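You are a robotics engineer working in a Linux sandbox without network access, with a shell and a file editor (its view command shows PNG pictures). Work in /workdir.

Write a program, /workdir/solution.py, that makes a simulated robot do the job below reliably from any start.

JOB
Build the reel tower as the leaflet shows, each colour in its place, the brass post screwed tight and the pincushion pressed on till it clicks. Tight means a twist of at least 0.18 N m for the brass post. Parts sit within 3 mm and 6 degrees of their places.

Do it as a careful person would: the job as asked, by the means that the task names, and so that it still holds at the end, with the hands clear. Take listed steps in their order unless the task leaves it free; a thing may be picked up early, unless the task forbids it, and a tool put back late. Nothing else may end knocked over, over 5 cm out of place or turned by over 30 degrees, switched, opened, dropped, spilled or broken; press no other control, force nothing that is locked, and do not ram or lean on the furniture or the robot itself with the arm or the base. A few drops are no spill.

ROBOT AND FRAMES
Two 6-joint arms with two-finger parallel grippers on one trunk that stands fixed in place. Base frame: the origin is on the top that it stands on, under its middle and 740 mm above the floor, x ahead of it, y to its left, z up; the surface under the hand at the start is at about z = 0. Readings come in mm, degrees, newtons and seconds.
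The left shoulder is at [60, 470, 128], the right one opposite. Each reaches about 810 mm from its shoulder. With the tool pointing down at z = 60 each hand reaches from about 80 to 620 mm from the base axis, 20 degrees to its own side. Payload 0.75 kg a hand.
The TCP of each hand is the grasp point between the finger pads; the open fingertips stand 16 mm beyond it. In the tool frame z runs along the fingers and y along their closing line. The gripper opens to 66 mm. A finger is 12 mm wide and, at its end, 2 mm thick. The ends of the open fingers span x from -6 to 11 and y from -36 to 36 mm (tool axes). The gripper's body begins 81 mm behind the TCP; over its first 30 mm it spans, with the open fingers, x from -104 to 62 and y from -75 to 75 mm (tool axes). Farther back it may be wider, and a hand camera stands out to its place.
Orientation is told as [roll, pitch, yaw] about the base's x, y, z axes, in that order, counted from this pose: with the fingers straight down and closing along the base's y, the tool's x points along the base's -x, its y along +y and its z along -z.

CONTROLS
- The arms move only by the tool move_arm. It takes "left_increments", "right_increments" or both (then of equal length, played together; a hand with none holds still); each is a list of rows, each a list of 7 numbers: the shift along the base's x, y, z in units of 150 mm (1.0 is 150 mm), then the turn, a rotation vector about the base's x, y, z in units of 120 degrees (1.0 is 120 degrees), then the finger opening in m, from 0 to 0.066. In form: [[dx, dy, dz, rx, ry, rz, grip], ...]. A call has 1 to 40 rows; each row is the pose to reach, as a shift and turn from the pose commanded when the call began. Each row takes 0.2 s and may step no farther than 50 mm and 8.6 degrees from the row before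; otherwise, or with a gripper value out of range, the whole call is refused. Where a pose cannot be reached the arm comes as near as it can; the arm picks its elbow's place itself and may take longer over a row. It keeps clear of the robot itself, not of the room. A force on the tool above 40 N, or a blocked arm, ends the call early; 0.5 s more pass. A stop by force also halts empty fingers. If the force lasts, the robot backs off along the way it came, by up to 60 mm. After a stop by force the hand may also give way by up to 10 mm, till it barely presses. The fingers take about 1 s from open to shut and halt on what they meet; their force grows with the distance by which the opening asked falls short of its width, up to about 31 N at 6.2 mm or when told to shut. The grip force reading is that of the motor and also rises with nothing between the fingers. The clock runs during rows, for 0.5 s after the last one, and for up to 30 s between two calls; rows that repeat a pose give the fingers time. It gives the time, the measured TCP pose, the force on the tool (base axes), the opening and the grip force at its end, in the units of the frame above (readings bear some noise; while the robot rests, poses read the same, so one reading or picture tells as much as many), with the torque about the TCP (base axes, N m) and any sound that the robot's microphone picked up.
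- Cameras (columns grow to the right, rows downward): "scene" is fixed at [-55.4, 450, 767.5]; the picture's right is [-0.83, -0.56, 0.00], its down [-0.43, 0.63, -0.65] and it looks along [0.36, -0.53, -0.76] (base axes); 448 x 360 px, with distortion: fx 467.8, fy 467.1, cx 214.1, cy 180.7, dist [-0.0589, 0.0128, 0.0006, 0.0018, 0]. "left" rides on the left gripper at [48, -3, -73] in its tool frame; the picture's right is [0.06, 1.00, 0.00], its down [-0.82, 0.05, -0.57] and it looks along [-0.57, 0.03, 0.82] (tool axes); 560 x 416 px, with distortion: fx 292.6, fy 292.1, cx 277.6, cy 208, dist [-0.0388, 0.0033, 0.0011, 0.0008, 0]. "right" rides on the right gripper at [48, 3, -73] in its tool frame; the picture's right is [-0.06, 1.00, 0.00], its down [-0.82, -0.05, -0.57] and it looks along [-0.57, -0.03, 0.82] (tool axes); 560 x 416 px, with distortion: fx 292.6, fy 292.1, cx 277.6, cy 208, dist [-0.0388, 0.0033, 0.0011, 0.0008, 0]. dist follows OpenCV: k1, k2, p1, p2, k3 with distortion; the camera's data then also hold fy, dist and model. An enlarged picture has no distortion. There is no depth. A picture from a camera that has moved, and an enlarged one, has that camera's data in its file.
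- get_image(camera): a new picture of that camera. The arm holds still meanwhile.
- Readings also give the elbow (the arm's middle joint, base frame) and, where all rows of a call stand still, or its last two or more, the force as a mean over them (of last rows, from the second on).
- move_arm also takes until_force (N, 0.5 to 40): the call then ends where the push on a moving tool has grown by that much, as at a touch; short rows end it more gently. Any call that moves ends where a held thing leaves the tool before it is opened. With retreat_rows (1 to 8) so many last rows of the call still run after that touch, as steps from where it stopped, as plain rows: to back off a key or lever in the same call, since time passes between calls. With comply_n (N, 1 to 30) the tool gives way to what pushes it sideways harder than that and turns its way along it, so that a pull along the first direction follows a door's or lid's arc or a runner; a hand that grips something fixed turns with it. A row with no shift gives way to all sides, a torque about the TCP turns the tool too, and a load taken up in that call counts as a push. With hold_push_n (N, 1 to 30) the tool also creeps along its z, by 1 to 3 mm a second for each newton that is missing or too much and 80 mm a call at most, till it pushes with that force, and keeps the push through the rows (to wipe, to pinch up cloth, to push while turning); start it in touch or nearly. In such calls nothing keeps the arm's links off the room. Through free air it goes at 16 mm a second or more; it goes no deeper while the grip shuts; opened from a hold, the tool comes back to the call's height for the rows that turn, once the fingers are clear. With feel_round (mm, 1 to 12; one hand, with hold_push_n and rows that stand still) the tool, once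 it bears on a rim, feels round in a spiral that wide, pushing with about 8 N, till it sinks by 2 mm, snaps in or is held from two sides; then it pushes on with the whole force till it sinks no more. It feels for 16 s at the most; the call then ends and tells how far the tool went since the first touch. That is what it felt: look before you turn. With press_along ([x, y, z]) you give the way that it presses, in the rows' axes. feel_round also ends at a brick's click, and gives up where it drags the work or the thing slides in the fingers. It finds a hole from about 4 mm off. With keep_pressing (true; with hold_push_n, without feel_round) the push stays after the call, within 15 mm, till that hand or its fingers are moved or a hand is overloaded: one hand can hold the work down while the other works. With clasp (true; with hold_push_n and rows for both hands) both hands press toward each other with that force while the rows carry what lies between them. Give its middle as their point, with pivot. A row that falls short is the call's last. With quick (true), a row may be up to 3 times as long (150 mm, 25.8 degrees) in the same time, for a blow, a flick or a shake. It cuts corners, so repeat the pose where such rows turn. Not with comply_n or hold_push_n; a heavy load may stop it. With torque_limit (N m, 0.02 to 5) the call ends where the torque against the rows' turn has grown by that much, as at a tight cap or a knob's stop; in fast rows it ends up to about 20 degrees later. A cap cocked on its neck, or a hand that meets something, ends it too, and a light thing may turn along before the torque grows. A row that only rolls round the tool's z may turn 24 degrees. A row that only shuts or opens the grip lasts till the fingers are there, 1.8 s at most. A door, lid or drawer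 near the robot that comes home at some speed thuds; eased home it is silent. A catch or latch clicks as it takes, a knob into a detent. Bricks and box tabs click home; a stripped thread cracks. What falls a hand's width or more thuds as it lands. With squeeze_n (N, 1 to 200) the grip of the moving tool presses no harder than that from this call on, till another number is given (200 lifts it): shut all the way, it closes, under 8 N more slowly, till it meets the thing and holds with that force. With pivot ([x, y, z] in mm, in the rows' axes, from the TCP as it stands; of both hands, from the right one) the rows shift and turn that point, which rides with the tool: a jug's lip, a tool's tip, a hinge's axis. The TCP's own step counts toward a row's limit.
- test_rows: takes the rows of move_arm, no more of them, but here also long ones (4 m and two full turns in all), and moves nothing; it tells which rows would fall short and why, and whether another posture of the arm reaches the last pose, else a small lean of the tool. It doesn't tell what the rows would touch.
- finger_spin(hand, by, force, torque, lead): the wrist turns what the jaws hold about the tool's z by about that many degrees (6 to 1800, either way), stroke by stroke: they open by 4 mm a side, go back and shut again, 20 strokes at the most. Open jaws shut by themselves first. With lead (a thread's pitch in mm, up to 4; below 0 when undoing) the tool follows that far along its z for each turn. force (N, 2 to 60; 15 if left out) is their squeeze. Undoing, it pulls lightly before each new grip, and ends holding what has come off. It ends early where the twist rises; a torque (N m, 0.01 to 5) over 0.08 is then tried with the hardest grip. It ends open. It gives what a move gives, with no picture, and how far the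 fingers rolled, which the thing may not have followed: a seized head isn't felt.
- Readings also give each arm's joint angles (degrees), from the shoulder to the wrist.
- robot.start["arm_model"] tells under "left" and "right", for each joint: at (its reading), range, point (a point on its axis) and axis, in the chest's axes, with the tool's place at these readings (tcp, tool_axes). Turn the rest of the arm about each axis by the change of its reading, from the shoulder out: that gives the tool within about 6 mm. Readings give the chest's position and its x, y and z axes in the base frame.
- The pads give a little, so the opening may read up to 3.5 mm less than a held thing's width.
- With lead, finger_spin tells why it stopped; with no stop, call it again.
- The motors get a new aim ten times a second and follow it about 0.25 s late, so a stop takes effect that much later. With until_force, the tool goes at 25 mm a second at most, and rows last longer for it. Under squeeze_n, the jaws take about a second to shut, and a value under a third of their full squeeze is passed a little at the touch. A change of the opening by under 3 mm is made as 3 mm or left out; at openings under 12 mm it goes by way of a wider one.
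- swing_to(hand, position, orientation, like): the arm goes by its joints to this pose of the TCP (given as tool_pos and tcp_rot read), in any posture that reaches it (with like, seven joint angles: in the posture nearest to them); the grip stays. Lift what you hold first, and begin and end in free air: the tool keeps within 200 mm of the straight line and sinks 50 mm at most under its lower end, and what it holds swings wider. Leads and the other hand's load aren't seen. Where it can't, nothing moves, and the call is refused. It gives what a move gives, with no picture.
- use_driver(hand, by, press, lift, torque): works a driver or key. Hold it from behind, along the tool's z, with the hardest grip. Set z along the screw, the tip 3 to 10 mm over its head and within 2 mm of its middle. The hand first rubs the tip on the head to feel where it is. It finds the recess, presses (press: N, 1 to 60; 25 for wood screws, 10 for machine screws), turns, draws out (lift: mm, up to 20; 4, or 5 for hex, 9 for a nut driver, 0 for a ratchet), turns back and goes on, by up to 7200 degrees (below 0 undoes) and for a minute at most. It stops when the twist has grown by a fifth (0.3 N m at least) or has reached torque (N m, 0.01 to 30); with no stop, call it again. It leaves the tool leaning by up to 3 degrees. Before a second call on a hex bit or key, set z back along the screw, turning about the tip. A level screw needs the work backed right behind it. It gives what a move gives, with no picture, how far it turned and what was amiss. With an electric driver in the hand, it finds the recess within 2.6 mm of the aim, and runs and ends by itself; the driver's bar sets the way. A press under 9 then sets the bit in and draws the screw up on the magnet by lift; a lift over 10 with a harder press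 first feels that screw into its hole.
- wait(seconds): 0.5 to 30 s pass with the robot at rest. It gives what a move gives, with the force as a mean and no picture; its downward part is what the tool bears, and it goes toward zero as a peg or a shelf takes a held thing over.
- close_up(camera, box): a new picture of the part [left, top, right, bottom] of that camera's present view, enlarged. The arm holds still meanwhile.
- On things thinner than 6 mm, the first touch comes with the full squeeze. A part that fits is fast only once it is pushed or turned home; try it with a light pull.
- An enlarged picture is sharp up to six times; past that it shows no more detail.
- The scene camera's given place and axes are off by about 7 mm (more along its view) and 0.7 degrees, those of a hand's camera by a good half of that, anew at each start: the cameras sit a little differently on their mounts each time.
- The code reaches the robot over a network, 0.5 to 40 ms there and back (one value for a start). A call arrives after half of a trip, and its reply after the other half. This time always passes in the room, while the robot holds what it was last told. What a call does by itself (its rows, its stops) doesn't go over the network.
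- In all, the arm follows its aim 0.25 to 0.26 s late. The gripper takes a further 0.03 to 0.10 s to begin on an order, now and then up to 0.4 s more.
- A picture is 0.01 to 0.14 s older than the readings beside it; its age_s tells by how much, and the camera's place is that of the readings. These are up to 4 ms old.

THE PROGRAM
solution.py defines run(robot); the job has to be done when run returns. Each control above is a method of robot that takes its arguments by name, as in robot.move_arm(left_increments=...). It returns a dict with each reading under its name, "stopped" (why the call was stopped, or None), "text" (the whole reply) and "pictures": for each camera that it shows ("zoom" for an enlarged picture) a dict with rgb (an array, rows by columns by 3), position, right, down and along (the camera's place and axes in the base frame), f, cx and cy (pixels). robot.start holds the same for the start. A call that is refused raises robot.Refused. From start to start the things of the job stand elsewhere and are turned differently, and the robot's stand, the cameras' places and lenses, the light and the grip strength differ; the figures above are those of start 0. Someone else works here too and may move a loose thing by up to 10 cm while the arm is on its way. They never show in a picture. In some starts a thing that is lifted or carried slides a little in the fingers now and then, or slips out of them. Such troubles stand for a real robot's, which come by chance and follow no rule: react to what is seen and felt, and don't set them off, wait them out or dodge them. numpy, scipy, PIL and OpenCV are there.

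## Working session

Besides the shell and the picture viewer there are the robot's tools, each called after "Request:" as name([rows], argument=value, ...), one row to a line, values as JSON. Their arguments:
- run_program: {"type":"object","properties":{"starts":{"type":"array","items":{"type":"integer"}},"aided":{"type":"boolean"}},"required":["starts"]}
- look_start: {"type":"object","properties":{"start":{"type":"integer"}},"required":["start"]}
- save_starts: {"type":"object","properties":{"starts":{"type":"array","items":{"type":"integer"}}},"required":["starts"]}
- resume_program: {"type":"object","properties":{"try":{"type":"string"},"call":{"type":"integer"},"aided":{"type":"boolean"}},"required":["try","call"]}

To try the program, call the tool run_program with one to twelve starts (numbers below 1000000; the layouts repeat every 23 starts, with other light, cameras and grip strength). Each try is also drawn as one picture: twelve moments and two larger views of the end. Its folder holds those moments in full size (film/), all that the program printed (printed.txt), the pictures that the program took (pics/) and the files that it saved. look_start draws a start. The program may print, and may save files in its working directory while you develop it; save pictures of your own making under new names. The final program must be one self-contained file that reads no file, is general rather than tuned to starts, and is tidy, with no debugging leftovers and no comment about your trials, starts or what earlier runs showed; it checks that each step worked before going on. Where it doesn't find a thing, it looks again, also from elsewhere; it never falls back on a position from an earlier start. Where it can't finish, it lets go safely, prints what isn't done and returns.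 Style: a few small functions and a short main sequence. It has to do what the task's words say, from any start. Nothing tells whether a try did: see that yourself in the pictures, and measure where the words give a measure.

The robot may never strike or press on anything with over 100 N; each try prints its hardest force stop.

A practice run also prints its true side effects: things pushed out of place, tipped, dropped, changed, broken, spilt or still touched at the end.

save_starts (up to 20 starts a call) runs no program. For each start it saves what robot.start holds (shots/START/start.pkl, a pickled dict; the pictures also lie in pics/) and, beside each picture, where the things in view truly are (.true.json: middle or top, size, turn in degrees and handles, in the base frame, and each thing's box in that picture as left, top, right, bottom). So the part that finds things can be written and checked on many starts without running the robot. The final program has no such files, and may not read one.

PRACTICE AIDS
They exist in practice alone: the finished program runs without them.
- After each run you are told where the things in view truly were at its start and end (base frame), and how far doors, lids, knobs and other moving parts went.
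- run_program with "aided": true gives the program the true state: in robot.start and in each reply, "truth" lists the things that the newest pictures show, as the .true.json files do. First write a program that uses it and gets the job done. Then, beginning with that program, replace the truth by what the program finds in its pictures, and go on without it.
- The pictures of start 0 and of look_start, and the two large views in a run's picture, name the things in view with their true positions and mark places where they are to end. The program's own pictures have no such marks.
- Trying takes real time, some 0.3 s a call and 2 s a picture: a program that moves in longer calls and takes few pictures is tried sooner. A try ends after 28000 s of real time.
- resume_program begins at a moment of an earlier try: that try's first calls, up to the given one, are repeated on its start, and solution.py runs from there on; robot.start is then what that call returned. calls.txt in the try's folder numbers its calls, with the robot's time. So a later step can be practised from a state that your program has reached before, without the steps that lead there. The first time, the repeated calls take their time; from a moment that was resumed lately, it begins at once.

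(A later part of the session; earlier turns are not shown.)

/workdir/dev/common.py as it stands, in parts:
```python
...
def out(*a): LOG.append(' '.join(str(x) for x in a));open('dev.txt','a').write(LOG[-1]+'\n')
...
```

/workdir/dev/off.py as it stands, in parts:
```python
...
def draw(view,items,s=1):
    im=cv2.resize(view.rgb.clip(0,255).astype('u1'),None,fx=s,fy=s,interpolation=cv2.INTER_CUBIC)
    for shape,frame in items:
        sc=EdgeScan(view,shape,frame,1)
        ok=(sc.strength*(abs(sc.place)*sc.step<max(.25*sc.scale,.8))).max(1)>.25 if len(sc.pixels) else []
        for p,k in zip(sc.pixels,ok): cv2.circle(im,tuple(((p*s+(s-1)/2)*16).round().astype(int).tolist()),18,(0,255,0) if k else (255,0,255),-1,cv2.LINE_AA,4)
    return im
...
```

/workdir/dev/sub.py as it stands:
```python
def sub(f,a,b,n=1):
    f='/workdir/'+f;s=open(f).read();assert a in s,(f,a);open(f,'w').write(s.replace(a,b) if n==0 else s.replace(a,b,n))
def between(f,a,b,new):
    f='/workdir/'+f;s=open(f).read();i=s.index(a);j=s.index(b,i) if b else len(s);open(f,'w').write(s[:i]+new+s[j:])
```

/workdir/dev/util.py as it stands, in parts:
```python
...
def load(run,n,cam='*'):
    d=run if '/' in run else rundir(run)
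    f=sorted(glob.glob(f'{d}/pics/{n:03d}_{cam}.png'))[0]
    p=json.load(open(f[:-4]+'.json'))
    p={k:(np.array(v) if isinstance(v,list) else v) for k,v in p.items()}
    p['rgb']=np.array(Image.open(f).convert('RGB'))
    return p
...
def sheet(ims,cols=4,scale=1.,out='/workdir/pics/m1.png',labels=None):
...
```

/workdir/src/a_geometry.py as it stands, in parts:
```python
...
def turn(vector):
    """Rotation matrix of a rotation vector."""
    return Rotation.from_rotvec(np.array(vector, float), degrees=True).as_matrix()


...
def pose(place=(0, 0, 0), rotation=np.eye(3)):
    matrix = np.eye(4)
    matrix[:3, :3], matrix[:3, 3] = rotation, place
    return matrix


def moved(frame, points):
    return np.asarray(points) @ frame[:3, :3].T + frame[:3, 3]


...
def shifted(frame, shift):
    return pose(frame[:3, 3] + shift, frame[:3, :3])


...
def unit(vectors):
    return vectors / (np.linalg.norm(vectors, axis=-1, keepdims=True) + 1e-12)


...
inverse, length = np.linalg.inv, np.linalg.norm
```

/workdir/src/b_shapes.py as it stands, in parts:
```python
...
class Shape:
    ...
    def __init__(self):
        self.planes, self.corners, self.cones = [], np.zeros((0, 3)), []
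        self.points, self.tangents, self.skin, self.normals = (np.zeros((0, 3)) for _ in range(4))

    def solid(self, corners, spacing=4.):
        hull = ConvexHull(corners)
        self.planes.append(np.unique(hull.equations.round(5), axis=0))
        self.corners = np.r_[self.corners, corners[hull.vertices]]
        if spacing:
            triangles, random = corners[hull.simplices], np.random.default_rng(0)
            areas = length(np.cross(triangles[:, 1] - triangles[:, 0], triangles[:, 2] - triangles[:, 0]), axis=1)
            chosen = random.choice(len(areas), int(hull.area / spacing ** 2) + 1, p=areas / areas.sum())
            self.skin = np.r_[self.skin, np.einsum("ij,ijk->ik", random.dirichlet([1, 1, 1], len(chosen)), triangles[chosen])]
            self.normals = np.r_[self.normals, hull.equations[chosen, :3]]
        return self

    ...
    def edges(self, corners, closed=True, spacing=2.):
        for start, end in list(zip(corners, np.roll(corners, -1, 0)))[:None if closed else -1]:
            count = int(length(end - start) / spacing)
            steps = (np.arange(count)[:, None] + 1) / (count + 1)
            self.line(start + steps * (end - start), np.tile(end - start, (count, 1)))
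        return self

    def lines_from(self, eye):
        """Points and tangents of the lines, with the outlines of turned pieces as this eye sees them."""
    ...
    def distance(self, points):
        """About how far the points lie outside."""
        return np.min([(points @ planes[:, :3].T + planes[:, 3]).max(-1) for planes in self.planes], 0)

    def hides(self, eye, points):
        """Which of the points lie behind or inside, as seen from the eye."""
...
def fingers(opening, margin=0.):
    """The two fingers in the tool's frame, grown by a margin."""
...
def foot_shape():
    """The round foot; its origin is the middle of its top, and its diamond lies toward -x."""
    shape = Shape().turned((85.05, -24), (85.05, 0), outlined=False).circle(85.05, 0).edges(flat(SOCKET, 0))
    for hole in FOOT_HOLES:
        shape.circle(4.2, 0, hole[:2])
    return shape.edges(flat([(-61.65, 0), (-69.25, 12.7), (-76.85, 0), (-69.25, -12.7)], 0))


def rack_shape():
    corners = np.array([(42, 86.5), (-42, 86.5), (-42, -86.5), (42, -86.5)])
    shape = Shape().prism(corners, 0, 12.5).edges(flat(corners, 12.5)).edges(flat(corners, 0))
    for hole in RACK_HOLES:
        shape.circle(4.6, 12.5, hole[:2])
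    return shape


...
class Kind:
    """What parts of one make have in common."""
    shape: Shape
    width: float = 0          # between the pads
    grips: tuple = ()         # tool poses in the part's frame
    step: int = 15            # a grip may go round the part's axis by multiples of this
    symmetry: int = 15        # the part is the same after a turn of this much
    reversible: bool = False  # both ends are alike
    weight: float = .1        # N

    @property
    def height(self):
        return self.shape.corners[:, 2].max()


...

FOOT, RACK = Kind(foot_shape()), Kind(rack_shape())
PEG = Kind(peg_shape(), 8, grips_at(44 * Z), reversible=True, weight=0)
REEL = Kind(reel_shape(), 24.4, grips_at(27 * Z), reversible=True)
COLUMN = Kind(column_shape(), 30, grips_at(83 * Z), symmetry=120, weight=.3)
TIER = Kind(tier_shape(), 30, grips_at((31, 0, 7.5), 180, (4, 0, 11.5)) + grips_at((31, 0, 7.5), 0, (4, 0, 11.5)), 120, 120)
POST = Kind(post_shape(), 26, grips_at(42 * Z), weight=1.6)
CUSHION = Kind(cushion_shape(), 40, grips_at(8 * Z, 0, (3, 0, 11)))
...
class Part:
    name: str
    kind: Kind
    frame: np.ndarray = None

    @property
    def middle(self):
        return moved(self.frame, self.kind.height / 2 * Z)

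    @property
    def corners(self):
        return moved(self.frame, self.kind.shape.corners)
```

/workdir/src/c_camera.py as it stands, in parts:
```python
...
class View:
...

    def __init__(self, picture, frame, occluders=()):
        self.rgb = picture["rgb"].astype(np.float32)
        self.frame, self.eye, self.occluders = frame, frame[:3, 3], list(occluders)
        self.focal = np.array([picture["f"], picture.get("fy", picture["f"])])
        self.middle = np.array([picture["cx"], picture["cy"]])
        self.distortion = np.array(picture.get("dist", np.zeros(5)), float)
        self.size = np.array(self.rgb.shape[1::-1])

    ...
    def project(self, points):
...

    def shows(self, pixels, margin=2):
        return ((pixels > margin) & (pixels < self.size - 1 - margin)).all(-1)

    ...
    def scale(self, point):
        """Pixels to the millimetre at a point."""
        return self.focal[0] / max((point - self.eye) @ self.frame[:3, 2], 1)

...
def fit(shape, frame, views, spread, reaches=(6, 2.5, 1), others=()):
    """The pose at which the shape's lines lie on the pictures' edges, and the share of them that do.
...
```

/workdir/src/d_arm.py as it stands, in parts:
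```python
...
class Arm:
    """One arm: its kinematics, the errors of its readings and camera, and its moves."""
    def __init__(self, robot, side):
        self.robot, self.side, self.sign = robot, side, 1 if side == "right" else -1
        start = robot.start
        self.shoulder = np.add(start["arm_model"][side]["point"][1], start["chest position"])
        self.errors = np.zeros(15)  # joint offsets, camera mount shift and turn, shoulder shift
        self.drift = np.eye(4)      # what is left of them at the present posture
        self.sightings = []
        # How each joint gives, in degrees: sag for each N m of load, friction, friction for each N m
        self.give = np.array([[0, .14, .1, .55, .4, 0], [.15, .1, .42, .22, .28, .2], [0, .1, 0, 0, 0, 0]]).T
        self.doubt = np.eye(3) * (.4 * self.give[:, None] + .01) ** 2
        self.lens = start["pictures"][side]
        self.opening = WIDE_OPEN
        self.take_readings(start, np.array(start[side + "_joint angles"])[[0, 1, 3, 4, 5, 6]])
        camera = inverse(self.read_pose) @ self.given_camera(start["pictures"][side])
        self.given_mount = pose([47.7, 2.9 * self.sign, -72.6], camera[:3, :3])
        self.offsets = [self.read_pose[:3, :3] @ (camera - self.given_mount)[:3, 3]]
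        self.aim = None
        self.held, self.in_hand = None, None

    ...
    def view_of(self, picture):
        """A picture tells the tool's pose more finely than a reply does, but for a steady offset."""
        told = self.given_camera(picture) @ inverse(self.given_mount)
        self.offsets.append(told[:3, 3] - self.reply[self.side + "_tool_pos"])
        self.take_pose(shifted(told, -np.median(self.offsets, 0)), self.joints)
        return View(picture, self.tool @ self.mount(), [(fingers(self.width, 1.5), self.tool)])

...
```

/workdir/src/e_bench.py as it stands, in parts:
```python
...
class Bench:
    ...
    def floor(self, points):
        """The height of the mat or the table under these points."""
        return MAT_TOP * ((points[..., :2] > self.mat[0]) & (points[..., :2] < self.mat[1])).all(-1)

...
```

View /workdir/runs/017_start0/film.png

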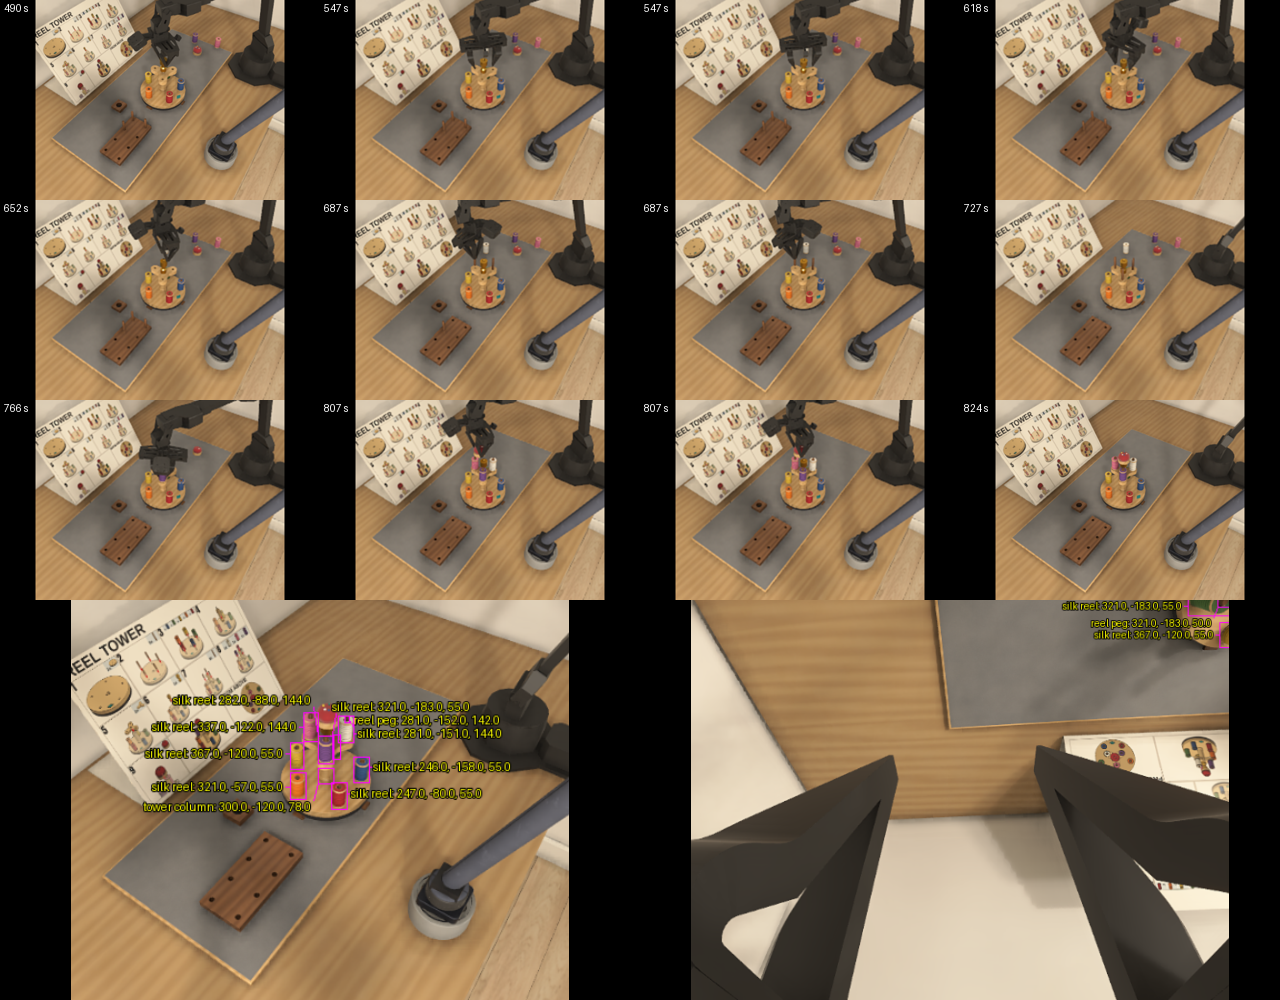

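View /workdir/pics/m1.png

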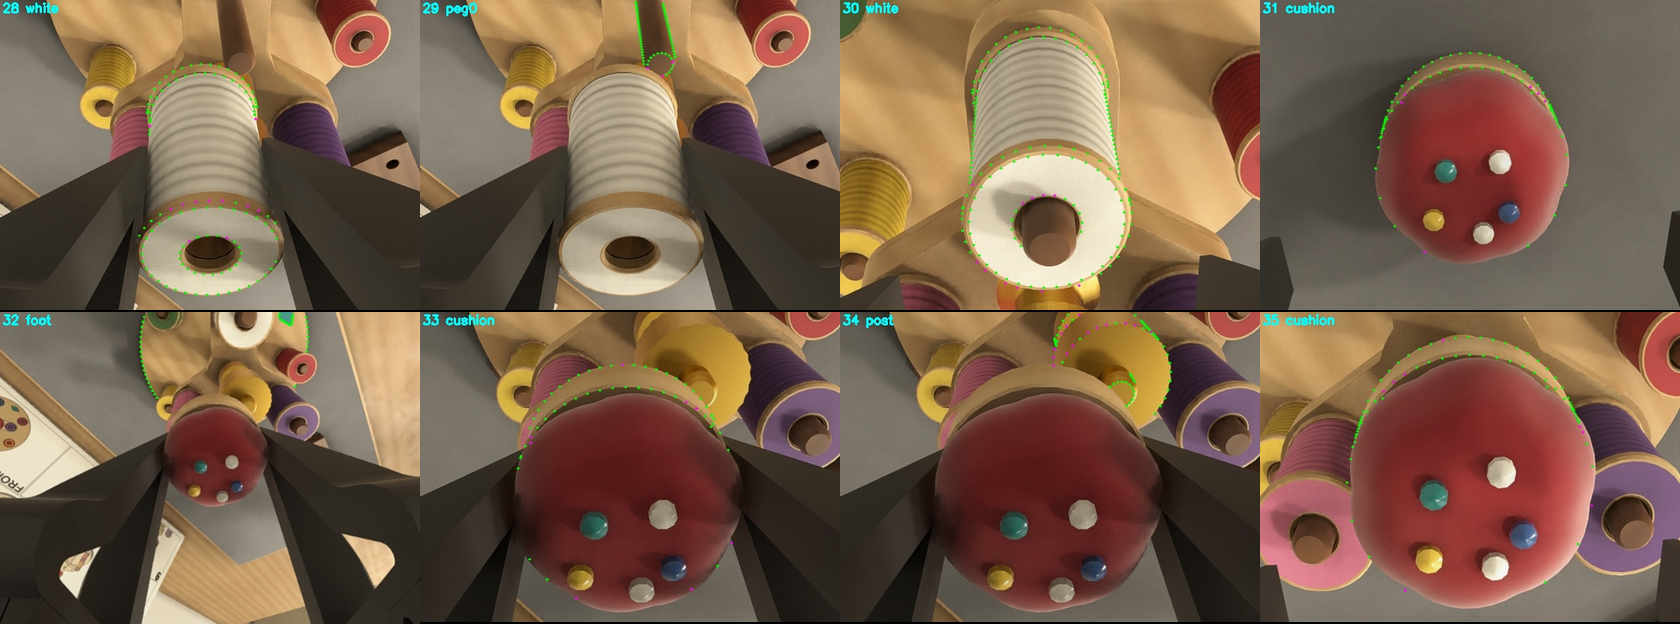

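```bash
cd /workdir
cat dev/a2.py; python3 - <<'EOF'
import pickle,numpy as np
np.set_printoptions(precision=0,suppress=True,linewidth=200)
for s in range(0,40,2):
    d=pickle.load(open(f'/workdir/shots/{s}/start.pkl','rb'))
    print(s,d['left_tool_pos'],d['left_tcp_rot'],d['right_tool_pos'],d['right_tcp_rot'],d['chest position'],np.array(d['pictures']['scene']['position']))
EOF
```

```text
import sys; sys.path.insert(0,'dev')
from util import *; from fit0 import *; import kin
from scipy.optimize import least_squares
def model(g):
    Rr,rh,hr,dx,dl,dw=g
    parts=[circle([0,0,0],Rr,120)]+[circle([rh*np.cos(a),rh*np.sin(a),0],hr,16) for a in np.arange(5)*2*np.pi/5]+[poly(np.array([[dx+dl,0,0],[dx,dw,0],[dx-dl,0,0],[dx,-dw,0]]),8)]
    return np.vstack([p[0] for p in parts]),np.vstack([p[1] for p in parts])
G=np.array([85,66.5,4.2,-69,8,13])
def coarse(pic):
    im=rectify(pic,33,150,450,-270,30,1).astype('f4')
    wood=np.clip((im[...,0]-im[...,2])/(im.sum(2)+30)*3,0,.5)*2-.5
    wood[im.sum(2)<150]=0
    yy,xx=np.mgrid[-100:101,-100:101];r=np.hypot(xx,yy)
    t=((r<85)&(r>70))*1.-((r>=85)&(r<100))*.85
    s=cv2.matchTemplate(wood,t.astype('f4'),cv2.TM_CCORR);i,j=np.unravel_index(s.argmax(),s.shape)
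    return np.array([450-100-i,30-100-j,33.])
def fitbase(pic,free=False):
    v=View(pic);x=np.r_[coarse(pic),0,0,0];g=G.copy()
    for reach in [14,10,6,4,3,2,2]:
        P,T=model(g);R=rv(x[3:]);e,n,ok,prof=edges(v,P@R.T+x[:3],T@R.T,reach)
        ok&=prof.sum(2).max(1)>200
        dark=prof.sum(2).min(1)<130; ok[:120]&=~dark[:120]
        if reach>6: ok[120:200]=False
        def res(y):
            P=model(y[6:] if free and reach<3 else G)[0]
            return np.r_[(((v.project(P@rv(y[3:6]).T+y[:3])-e)*n).sum(1))[ok],y[3:6]/10,(y[6:]-G)/10]
        s=least_squares(res,np.r_[x,g],loss='cauchy',f_scale=reach/6);x=s.x[:6];g=s.x[6:]
    return x,g,np.median(abs(s.fun)),(abs(s.fun)<.5).sum()
if __name__=='__main__':
    log=pickle.load(open(rundir('006')+'/log.pkl','rb'))
    out=[]
    for k,l in enumerate(log):
        if l['name']=='get_image':
            pic=load('006',l['n']);x,g,m,n=fitbase(pic,True);out.append((l['n'],x,g))
            print(l['n'],l['args']['camera'][0],x,round(m,2),n,g if l['n']>125 or l['n']<8 else '')
0 [323.1, 266.0, 273.0] [0.5, 0.6, 0.0] [348.7, -53.7, 224.7] [-0.8, 0.5, 0.4] [-0.0, 0.2, 128.0] [-55. 450. 768.]
2 [272.1, 227.0, 330.2] [0.6, 0.4, 0.0] [339.7, -91.8, 225.3] [-0.6, 0.5, 0.4] [0.1, 0.1, 128.0] [  80. -604.  907.]
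4 [396.5, 306.5, 226.4] [0.4, 0.7, -0.1] [283.0, -57.4, 271.3] [-0.8, 0.5, 0.2] [-0.1, -0.1, 128.0] [-293.  414.  642.]
6 [304.9, 287.1, 325.1] [0.5, 0.5, 0.0] [346.7, -65.9, 224.5] [-0.8, 0.6, 0.3] [0.1, -0.1, 128.0] [-178. -586.  779.]
8 [325.1, 263.4, 284.9] [0.5, 0.6, 0.0] [385.0, -631.7, 213.6] [0.6, 1.5, -0.2] [-0.1, 0.2, 128.0] [-156.  372.  825.]
10 [347.4, 289.7, 251.0] [0.5, 0.6, 0.0] [288.7, -6.4, 224.5] [-0.9, 0.4, 0.3] [-0.1, 0.0, 127.9] [-279. -634. 1213.]
12 [321.0, 267.8, 273.0] [0.5, 0.6, -0.1] [286.8, -26.5, 224.5] [-0.8, 0.5, 0.3] [0.0, 0.0, 128.0] [ -49. -565.  882.]
14 [289.7, 202.9, 314.1] [0.6, 0.6, -0.1] [345.4, -73.0, 224.4] [-0.8, 0.6, 0.2] [0.1, -0.1, 128.1] [ 113. -594.  918.]
16 [286.8, 207.2, 297.7] [0.7, 0.5, -0.2] [342.8, -81.0, 224.9] [-0.8, 0.6, 0.3] [-0.1, 0.1, 128.1] [ -57. -328. 1400.]
18 [323.0, 435.3, 331.7] [0.1, 0.5, 0.1] [395.5, -469.6, 203.5] [-0.1, 0.8, 0.0] [0.1, 0.1, 128.0] [-112.  487.  868.]
20 [359.6, 211.6, 226.3] [0.5, 0.6, -0.2] [335.2, -108.6, 225.0] [-0.7, 0.5, 0.2] [-0.1, -0.0, 128.0] [-238. -722. 1153.]
22 [309.9, 169.6, 276.2] [0.6, 0.6, -0.2] [283.7, -54.9, 268.1] [-0.8, 0.4, 0.2] [-0.1, 0.1, 128.0] [  35. -651.  913.]
24 [280.1, 365.7, 309.2] [0.3, 0.4, -0.1] [395.5, -469.9, 203.5] [-0.1, 0.8, 0.2] [0.0, -0.2, 127.8] [-220.  458.  742.]
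26 [353.2, 222.9, 226.5] [0.5, 0.6, -0.2] [395.7, -470.7, 221.7] [0.1, 0.8, 0.0] [0.1, 0.0, 128.0] [-114.  328.  873.]
28 [386.2, 320.3, 227.0] [0.3, 0.7, -0.1] [344.2, -79.6, 245.3] [-0.7, 0.6, 0.3] [0.0, -0.0, 127.9] [-273.  414.  722.]
30 [311.7, 279.1, 328.4] [0.5, 0.5, -0.1] [351.0, -37.0, 224.2] [-0.8, 0.6, 0.3] [-0.1, -0.1, 127.9] [ -98. -320. 1371.]
32 [289.4, 414.2, 329.6] [0.2, 0.6, 0.1] [395.2, -470.3, 203.2] [-0.1, 0.8, 0.1] [-0.1, -0.0, 128.0] [ -8. 504. 865.]
34 [304.6, 456.9, 288.4] [0.1, 0.7, 0.1] [395.5, -469.3, 203.0] [0.0, 0.8, 0.0] [0.1, -0.1, 128.1] [ 89. 513. 956.]
36 [359.6, 212.4, 226.6] [0.6, 0.6, -0.1] [343.6, -80.7, 224.5] [-0.8, 0.6, 0.2] [-0.1, -0.1, 128.2] [-110. -312. 1393.]
38 [309.1, 282.0, 307.6] [0.5, 0.7, -0.1] [288.7, -13.8, 224.4] [-0.9, 0.5, 0.2] [0.1, 0.1, 128.0] [-266.  393.  725.]
```

```bash
cd /workdir && python3 -c "
import sys; sys.path.insert(0,'dev')
from util import *
sheet([f'shots/{s}/pics/000_{c}.png' for s in (0,2,4,6,7,10,12,16) for c in ('right','left')],4,.75)
"; cat shots/0/pics/000_right.json | head -c 900; python3 - <<'EOF'
import pickle
d=pickle.load(open('/workdir/shots/0/start.pkl','rb'));print({k:(v if k!='rgb' else v.shape) for k,v in d['pictures']['right'].items()})
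EOF
```

```text
{"position": [301.7, -50.9, 297.7], "right": [0.0537, 0.9985, -0.0145], "down": [0.8221, -0.036, 0.5682], "along": [0.5668, -0.0425, -0.8228], "f": 292.6, "cx": 277.6, "cy": 208.0, "fy": 292.1, "dist": [-0.0388, 0.0033, 0.0011, 0.0008, 0], "model": "radial", "age_s": 0.044}{'position': array([301.7, -50.9, 297.7]), 'right': array([ 0.0537,  0.9985, -0.0145]), 'down': array([ 0.8221, -0.036 ,  0.5682]), 'along': array([ 0.5668, -0.0425, -0.8228]), 'f': 292.6, 'cx': 277.6, 'cy': 208.0, 'fy': 292.1, 'dist': array([-0.0388,  0.0033,  0.0011,  0.0008,  0.    ]), 'model': 'radial', 'age_s': 0.044, 'rgb': (416, 560, 3)}
```

View /workdir/pics/m1.png

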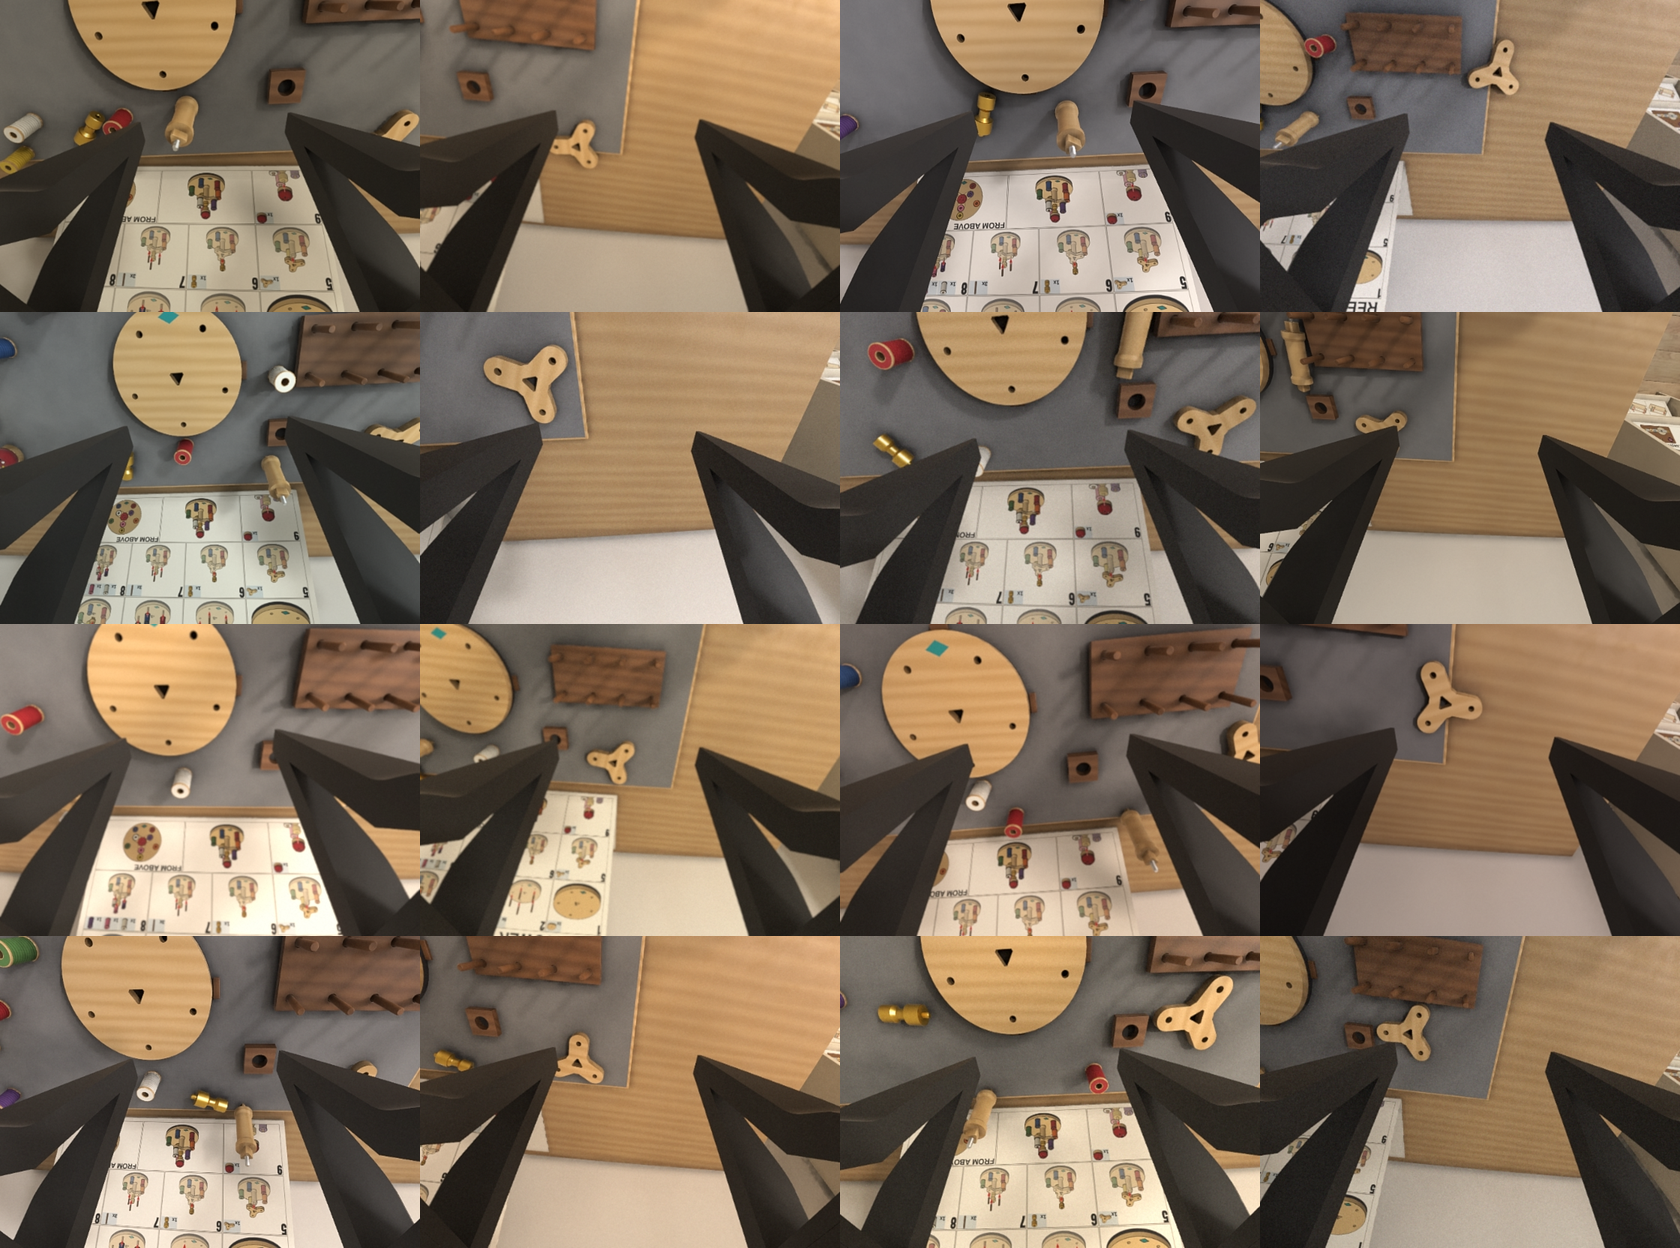

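```bash
cd /workdir && git init -q 2>/dev/null; printf 'runs/\nshots/\npics/\nstart0/\n__pycache__/\n' > .gitignore; git add -A >/dev/null 2>&1; git -c user.name=x -c user.email=x@x commit -qm "mechanics work" 2>&1 | tail -1
python3 - <<'EOF'
import sys; sys.path.insert(0,'dev')
from off import *
# rough colours relative to the mat, from the start pictures (true boxes of reels not needed here): sample foot, rack, table, mat
for s in (0,2,4,6,7,10,12,16):
    d=pickle.load(open(f'shots/{s}/start.pkl','rb'))
    for c in ('right','left'):
        rgb=d['pictures'][c]['rgb'][:180].reshape(-1,3).astype(float)
        b=rgb.mean(1); ok=(b>45)&(b<200)
        blue=np.log((rgb[:,2]+5)/(rgb[:,0]+5))
        sel=ok&(blue>np.percentile(blue[ok],75))
        print(s,c,np.median(rgb[sel],0),end=' | ')
    print()
EOF
```

```text
bash: line 86: git: command not found
0 right [100.  95.  86.] | 0 left [119. 110.  98.] | 
2 right [115. 112. 114.] | 2 left [96. 94. 98.] | 
4 right [106. 109. 109.] | 4 left [107. 104. 103.] | 
6 right [99. 96. 96.] | 6 left [87. 83. 79.] | 
7 right [138. 129. 121.] | 7 left [107. 100.  90.] | 
10 right [108.  98.  92.] | 10 left [92. 84. 82.] | 
12 right [105. 100.  97.] | 12 left [112. 101.  92.] | 
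16 right [111. 105.  96.] | 16 left [85. 81. 77.] | 
```

```bash
cd /workdir && rm -f .gitignore && mkdir -p bak && cp -r src bak/src_017 && cat > src/c_search.py <<'EOF'


# ------------------------------------------------------------------ searching

# Logarithms of red over green, blue over green and brightness, each against the grey of the mat
TINTS = {"wood": (.2, -.38, .35), "walnut": (.36, -.25, -.45), "brass": (.25, -.95, .1),
         "red": (1.05, .05, -.3), "orange": (.7, -.8, .1), "yellow": (.17, -1, .2), "green": (-.4, -.5, -.25),
         "blue": (-.5, .5, -.3), "purple": (.33, .55, -.3), "pink": (.55, .2, .3), "white": (0, -.03, .5)}
TINT_SPREAD = np.array([.16, .22, .5])


def grey_of(views):
    """The colour in which a camera shows the mat: that of the bluest among the middling pixels."""
    colours = np.vstack([view.rgb[:view.size[1] // 2:4, ::4].reshape(-1, 3) for view in views])
    colours = colours[(colours.mean(1) > 45) & (colours.mean(1) < 190)]
    blueness = colours[:, 2] / colours[:, 0]
    return np.median(colours[blueness >= np.percentile(blueness, 70)], 0)


def tint_of(colours, grey):
    logs = np.log(colours.clip(0) / grey + .08)
    return np.stack([logs[..., 0] - logs[..., 1], logs[..., 2] - logs[..., 1], np.log(np.exp(logs).mean(-1))], -1)


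def likeness(tints, colour):
    return np.exp(-.5 * (((tints - TINTS[colour]) / TINT_SPREAD) ** 2).sum(-1)).astype(np.float32)


def facing_points(view, shape, frame):
    """Points on those faces of a shape that are turned toward the camera."""
    eye = moved(inverse(frame), view.eye)
    every = len(shape.skin) // 250 + 1
    skin, normals = shape.skin[::every], shape.normals[::every]
    facing = (unit(eye - skin) * normals).sum(1) > .4
    return moved(frame, skin[facing & (shape.distance(skin + .5 * normals) > 0)])


@functools.cache
def resting_poses(kind):
    """The poses in which such a part can rest on a level top at z = 0, with its middle over the origin."""
    step = np.degrees(6 / kind.radius)
    turns = [turn(angle * Z) for angle in (np.arange(0, kind.symmetry, step) if kind.flat else [0])]
    if not kind.flat:
        turns += [turn(angle * Z) @ turn(90 * Y) for angle in np.arange(0, 180 if kind.reversible else 360, step)]
    return [pose(-(rotation @ kind.middle) * [1, 1, 0] - (kind.shape.corners @ rotation[2]).min() * Z, rotation)
            for rotation in turns]


class Search:
    """Looks through one picture for parts, by the edges and colours that the known parts do not explain."""

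    BINS, BORDER = 8, 64

    def __init__(self, view, known):
        self.view, smooth = view, cv2.GaussianBlur(view.rgb, (0, 0), .9)
        self.tints = tint_of(smooth, view.grey)
        across, down = (cv2.Sobel(smooth, -1, *way, scale=1 / 8) / (smooth + 25) for way in ((1, 0), (0, 1)))
        squares = (across ** 2).sum(2), (down ** 2).sum(2)
        self.angle = .5 * np.arctan2(2 * (across * down).sum(2), squares[0] - squares[1])
        self.edges = sum(squares) / (sum(squares) + .03 ** 2)
        self.open = np.ones(self.edges.shape, np.float32)
        for shape, frame in view.occluders:
            self.cover(shape, frame)
        self.edges *= cv2.erode(self.open, np.ones((5, 5)))
        for part in known:
            self.explain(part)

    def cover(self, shape, frame):
        for corners in shape.pieces:
            points = moved(frame, corners)
            if ((points - self.view.eye) @ self.view.frame[:3, 2]).max() > 5:
                cv2.fillConvexPoly(self.open, cv2.convexHull(self.view.project(points).round().astype(np.int32)), 0)

    def explain(self, part):
        """Takes a known part's lines out of the search, and its colour unless things may lie on it."""
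        points = part.kind.shape.lines_from(moved(inverse(part.frame), self.view.eye))[0]
        points = moved(part.frame, points[~part.kind.shape.hides(moved(inverse(part.frame), self.view.eye), points)])
        pixels, mask = self.view.project(points), np.zeros(self.edges.shape, np.uint8)
        mask[tuple(pixels[self.view.shows(pixels)].round().astype(int).T[::-1])] = 1
        self.edges[cv2.dilate(mask, np.ones((7, 7))) > 0] *= .3
        if not part.kind.flat:
            self.cover(part.kind.shape, part.frame)
        self.__dict__.pop("answers", None)

    @functools.cached_property
    def answers(self):
        """For each direction of an edge: how well each pixel bears one out."""
        maps = np.array([cv2.dilate(self.edges * np.cos(self.angle - k * np.pi / self.BINS).astype(np.float32) ** 6, np.ones((3, 3)))
                         for k in range(self.BINS)])
        return np.pad(maps - .4 * np.roll(maps, self.BINS // 2, 0), [(0, 0)] + 2 * [(self.BORDER, self.BORDER)])

    def seeds(self, part, colours, count, region):
        """Places on the floor, each as a ray from the camera, that have the part's colour and some edges."""
        size = part.kind.radius * self.view.scale(self.view.hit(self.view.middle * [1, .5], 20))
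        heat = cv2.GaussianBlur(colours, (0, 0), size / 4) * cv2.GaussianBlur(self.edges, (0, 0), size / 2.5)
        pixels = np.stack(np.meshgrid(*(np.arange(0, end, 4) for end in self.view.size)), -1).reshape(-1, 2)
        heat = heat[pixels[:, 1], pixels[:, 0]] * region(self.view.hit(pixels, 20))
        for _ in range(count):
            if heat.max() > .004:
                seed = pixels[heat.argmax()]
                heat[length(pixels - seed, axis=1) < .8 * size] = 0
                yield seed

    def slide(self, part, frame, colours):
        """Slides a part's picture about; gives the best score and the pose that goes with it."""
        view, shape = self.view, part.kind.shape
        eye, middle = moved(inverse(frame), view.eye), moved(frame, part.kind.middle)
        points, tangents = (rows[::len(rows) // 260 + 1] for rows in shape.lines_from(eye))
        seen = ~shape.hides(eye, points)
        pixels = view.project(moved(frame, points[seen]))
        along = view.project(moved(frame, points[seen] + tangents[seen])) - pixels
        bins = (np.arctan2(along[:, 0], -along[:, 1]) * self.BINS / np.pi).round().astype(int) % self.BINS
        reach = int(min((.6 * part.kind.radius + 3) * view.scale(middle), self.BORDER - 2))
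        steps = np.arange(-reach, reach + 1, 2)

        def means(maps, spots):
            spots = spots.round().astype(int).clip(reach - self.BORDER, view.size + self.BORDER - reach - 1) + self.BORDER
            return sum(image[row - reach:row + reach + 1:2, column - reach:column + reach + 1:2]
                       for image, (column, row) in zip(maps, spots)) / max(len(spots), 1)

        inside = view.project(facing_points(view, shape, frame))
        scores = means([self.answers[k] for k in bins], pixels) * (.25 + means(itertools.repeat(colours), inside))
        shift = steps[list(np.unravel_index(scores.argmax(), scores.shape))[::-1]]
        return scores.max(), shifted(frame, view.hit(view.project(middle) + shift, middle[2]) - middle)

    def guesses(self, part, floor, region, count):
        """Scores and rough poses of a part, on a floor of the given height."""
        colours = likeness(self.tints, part.colour) * self.open
        padded = np.pad(colours, self.BORDER)
        for seed in self.seeds(part, colours, count, region):
            level = floor(self.view.hit(seed, 20))
            tries = []
            for rest in resting_poses(part.kind):
                place = self.view.hit(seed, level + moved(rest, part.kind.middle)[2])
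                tries.append(self.slide(part, shifted(rest, [*place[:2], level]), padded))
            yield from sorted(tries, key=lambda one: -one[0])[:3]
EOF
python3 - <<'EOF'
import sys; sys.path.insert(0,'dev')
from sub import *
f='src/b_shapes.py'
sub(f,'''        self.planes, self.corners, self.cones = [], np.zeros((0, 3)), []
''','''        self.planes, self.pieces, self.corners, self.cones = [], [], np.zeros((0, 3)), []
''')
sub(f,'''        self.corners = np.r_[self.corners, corners[hull.vertices]]
''','''        self.pieces.append(corners[hull.vertices])
        self.corners = np.vstack(self.pieces)
''')
sub(f,'''    weight: float = .1        # N

    @property
    def height(self):
        return self.shape.corners[:, 2].max()
''','''    flat: bool = False        # it does not lie on its side, and things may lie on it
    weight: float = .1        # N

    @functools.cached_property
    def middle(self):
        return (self.shape.corners[:, 2].min() + self.shape.corners[:, 2].max()) / 2 * Z

    @functools.cached_property
    def radius(self):
        return length(self.shape.corners - self.middle, axis=1).max()
''')
sub(f,'FOOT, RACK = Kind(foot_shape()), Kind(rack_shape())','''FOOT = Kind(foot_shape(), symmetry=72, flat=True)
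RACK = Kind(rack_shape(), symmetry=180, flat=True)''')
sub(f,'(4, 0, 11.5)), 120, 120)','(4, 0, 11.5)),\n            step=120, symmetry=120, flat=True)')
sub(f,'''    kind: Kind
    frame''','''    kind: Kind
    colour: str
    frame''')
sub(f,'self.kind.height / 2 * Z','self.kind.middle')
f='src/c_camera.py'
sub(f,'''    def __init__(self, picture, frame, occluders=()):
        self.rgb = picture["rgb"].astype(np.float32)
''','''    def __init__(self, picture, frame, occluders=(), grey=None):
        self.rgb, self.grey = picture["rgb"].astype(np.float32), grey
''')
sub(f,'''    def shows(self''','''    def hit(self, pixels, height):
        """Where the rays through these pixels come down to a height."""
        flat_ = (pixels - self.middle) / self.focal
        flat_ = flat_ * (1 - self.distortion[0] * (flat_ ** 2).sum(-1, keepdims=True))
        rays = flat_ @ self.frame[:3, :2].T + self.frame[:3, 2]
        return self.eye + rays * (height - self.eye[2]) / np.minimum(rays[..., 2:], -.05)

    def shows(self''')
f='src/d_arm.py'
sub(f,'[(fingers(self.width, 1.5), self.tool)])','[(fingers(self.width, 1.5), self.tool)], self.grey)')
sub(f,'''        self.lens = start["pictures"][side]
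''','''        self.lens, self.grey = start["pictures"][side], None
''')
EOF
cat > dev/t1.py <<'EOF'
import sys,time; sys.path.insert(0,'dev')
from off import *
ims=[]
for s in (0,2,4,6,7,10,12,16):
    class R: start=pickle.load(open(f'shots/{s}/start.pkl','rb'))
    a=Arm(R,'right');v=a.view_of(R.start['pictures']['right']);v.grey=grey_of([v])
    S=Search(v,[]);items=[]
    for p in [Part('foot',FOOT,'wood'),Part('red',REEL,'red'),Part('white',REEL,'white'),Part('post',POST,'brass'),Part('column',COLUMN,'wood'),Part('tier',TIER,'wood')]:
        t=time.time()
        G=sorted(S.guesses(p,lambda x:9,lambda x:x[:,0]<540,3),key=lambda g:-g[0])[:3];t1=time.time()
        F=[fit(p.kind.shape,g[1],[v],[4,4,4,4,4,5],(6,2.5,1)) for g in G]
        if not F: continue
        f=max(F,key=lambda f:f[1])
        print(s,p.name,np.round([g[0] for g in G],2),np.round([f[1] for f in F],2),f[0][:3,3],round(t1-t,1),round(time.time()-t1,1))
        if f[1]>.5: p.frame=f[0];S.explain(p);items.append((p.kind.shape,p.frame))
    ims.append(draw(v,items)[:260])
sheet(ims,3,1)
EOF
python3 dev/t1.py
```

```text
0 foot [0.54 0.46 0.44] [1.   1.   0.54] [ 298.01 -111.9    34.96] 0.3 0.2
0 white [0.6  0.45 0.43] [0.78 0.57 0.44] [541.38   3.42  20.08] 0.2 0.3
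0 post [0.16 0.14 0.12] [0.44 0.46 0.39] [413.99 -85.62   9.16] 0.4 0.3
0 column [0.77 0.43 0.42] [0.7  0.32 0.36] [410.72 -88.42   7.76] 0.5 0.4
0 tier [0.3  0.3  0.29] [0.43 0.4  0.41] [527.08 -62.13   6.05] 0.3 0.4
2 foot [0.3  0.29 0.29] [0.51 0.28 0.47] [ 295.68 -122.1    39.7 ] 0.3 0.2
2 white [0.4  0.38 0.36] [0.45 0.38 0.33] [ 522.55 -213.47   23.95] 0.2 0.2
2 post [0.42 0.37 0.36] [0.9 0.9 0.9] [ 384.39 -176.26   20.09] 0.2 0.3
2 column [0.69 0.38 0.38] [0.73 0.31 0.33] [409.17 -74.17  12.54] 0.6 0.4
2 tier [0.31 0.31 0.3 ] [0.4  0.42 0.41] [528.84 -87.64   8.64] 0.3 0.5
4 foot [0.61 0.61 0.59] [1. 1. 1.] [ 298.81 -103.59   39.1 ] 0.3 0.4
4 red [0.51 0.48 0.46] [0.82 0.83 0.79] [ 415.95 -106.85    9.99] 0.2 0.4
4 white [0.97 0.51 0.51] [0.75 0.44 0.47] [308.1   35.98  11.63] 0.2 0.3
4 post [0.13 0.12 0.12] [0.47 0.5  0.52] [521.59  74.4   21.27] 0.4 0.3
4 column [0.29 0.27 0.27] [0.25 0.25 0.22] [345.67 -71.14  24.15] 0.7 0.4
4 tier [0.34 0.33 0.3 ] [0.51 0.47 0.45] [540.54 -93.59   4.61] 0.1 0.3
6 foot [0.29 0.28 0.28] [0.29 0.31 0.49] [ 302.64 -114.     34.52] 0.3 0.2
6 red [0.68 0.65 0.5 ] [0.83 0.83 0.82] [ 318.68 -242.85    6.76] 0.1 0.2
6 white [0.66 0.52 0.47] [0.7  0.71 0.37] [533.95 -42.56  24.93] 0.2 0.3
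6 post [0.11 0.11 0.11] [0.4  0.34 0.39] [309.85  29.59  19.73] 0.4 0.3
6 column [0.52 0.48 0.48] [0.72 0.73 0.72] [259.11  28.15  32.39] 0.5 0.2
6 tier [0.32 0.32 0.3 ] [0.17 0.22 0.18] [ 323.29 -144.45   11.77] 0.3 0.2
7 foot [0.51 0.5  0.5 ] [0.65 0.81 0.67] [294.4  -69.58  32.7 ] 0.2 0.2
7 red [0.66 0.66 0.63] [0.78 0.78 0.77] [ 319.16 -259.19    5.7 ] 0.2 0.2
7 white [1.02 0.66 0.59] [0.7  0.51 0.43] [427.88 -62.33   7.44] 0.2 0.3
7 post [0.05 0.05 0.05] [0.17 0.22 0.21] [ 309.46 -102.79   20.83] 0.4 0.3
7 column [0.34 0.33 0.32] [0.47 0.42 0.43] [528.71   4.85  19.27] 0.4 0.4
7 tier [0.32 0.32 0.3 ] [0.37 0.35 0.36] [528.73   6.97  10.67] 0.1 0.3
10 foot [0.66 0.48 0.41] [0.91 0.91 0.5 ] [ 316.61 -118.94   44.89] 0.2 0.3
10 red [0.61 0.41 0.41] [0.77 0.5  0.81] [501.91 -76.98  16.08] 0.2 0.2
10 white [0.43 0.36 0.3 ] [0.7  0.6  0.29] [ 446.64 -125.09    9.72] 0.2 0.2
10 post [0.12 0.11 0.11] [0.35 0.42 0.4 ] [594.72 128.66  25.63] 0.4 0.4
10 column [0.32 0.29 0.29] [0.23 0.25 0.18] [321.57 -13.37  22.57] 0.6 0.5
10 tier [0.22 0.22 0.21] [0.12 0.15 0.16] [286.72 -68.38   9.3 ] 0.2 0.4
12 foot [0.56 0.49 0.45] [0.71 0.93 0.93] [ 284.06 -110.63   31.83] 0.3 0.3
12 red [0.11 0.09 0.09] [0.7  0.23 0.97] [ 290.54 -300.91   12.95] 0.2 0.2
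12 white [0.79 0.54 0.44] [0.79 0.67 0.59] [ 411.24 -123.9     4.29] 0.2 0.4
12 post [0.48 0.36 0.32] [0.64 0.52 0.46] [463.62 -10.54  14.97] 0.4 0.5
12 column [0.59 0.55 0.54] [0.76 0.47 0.44] [476.44  18.89   3.44] 0.6 0.6
12 tier [0.33 0.32 0.32] [0.4  0.43 0.37] [505.78 -91.68   8.55] 0.3 0.6
16 foot [0.29 0.28 0.28] [0.57 0.59 0.69] [ 304.78 -126.8    31.33] 0.3 0.2
16 red [0.51 0.48 0.43] [0.8  0.79 0.79] [459.65 -21.91   6.03] 0.2 0.3
16 white [0.45 0.43 0.43] [0.48 0.42 0.32] [ 568.37 -198.1    20.06] 0.2 0.3
16 post [0.7  0.66 0.51] [0.79 0.79 0.52] [ 356.25 -295.75   17.87] 0.2 0.3
16 column [0.39 0.37 0.36] [0.31 0.31 0.3 ] [406.87  81.51  23.48] 0.6 0.5
16 tier [0.65 0.48 0.46] [0.97 0.97 0.97] [381.74 103.82   1.92] 0.1 0.4
```

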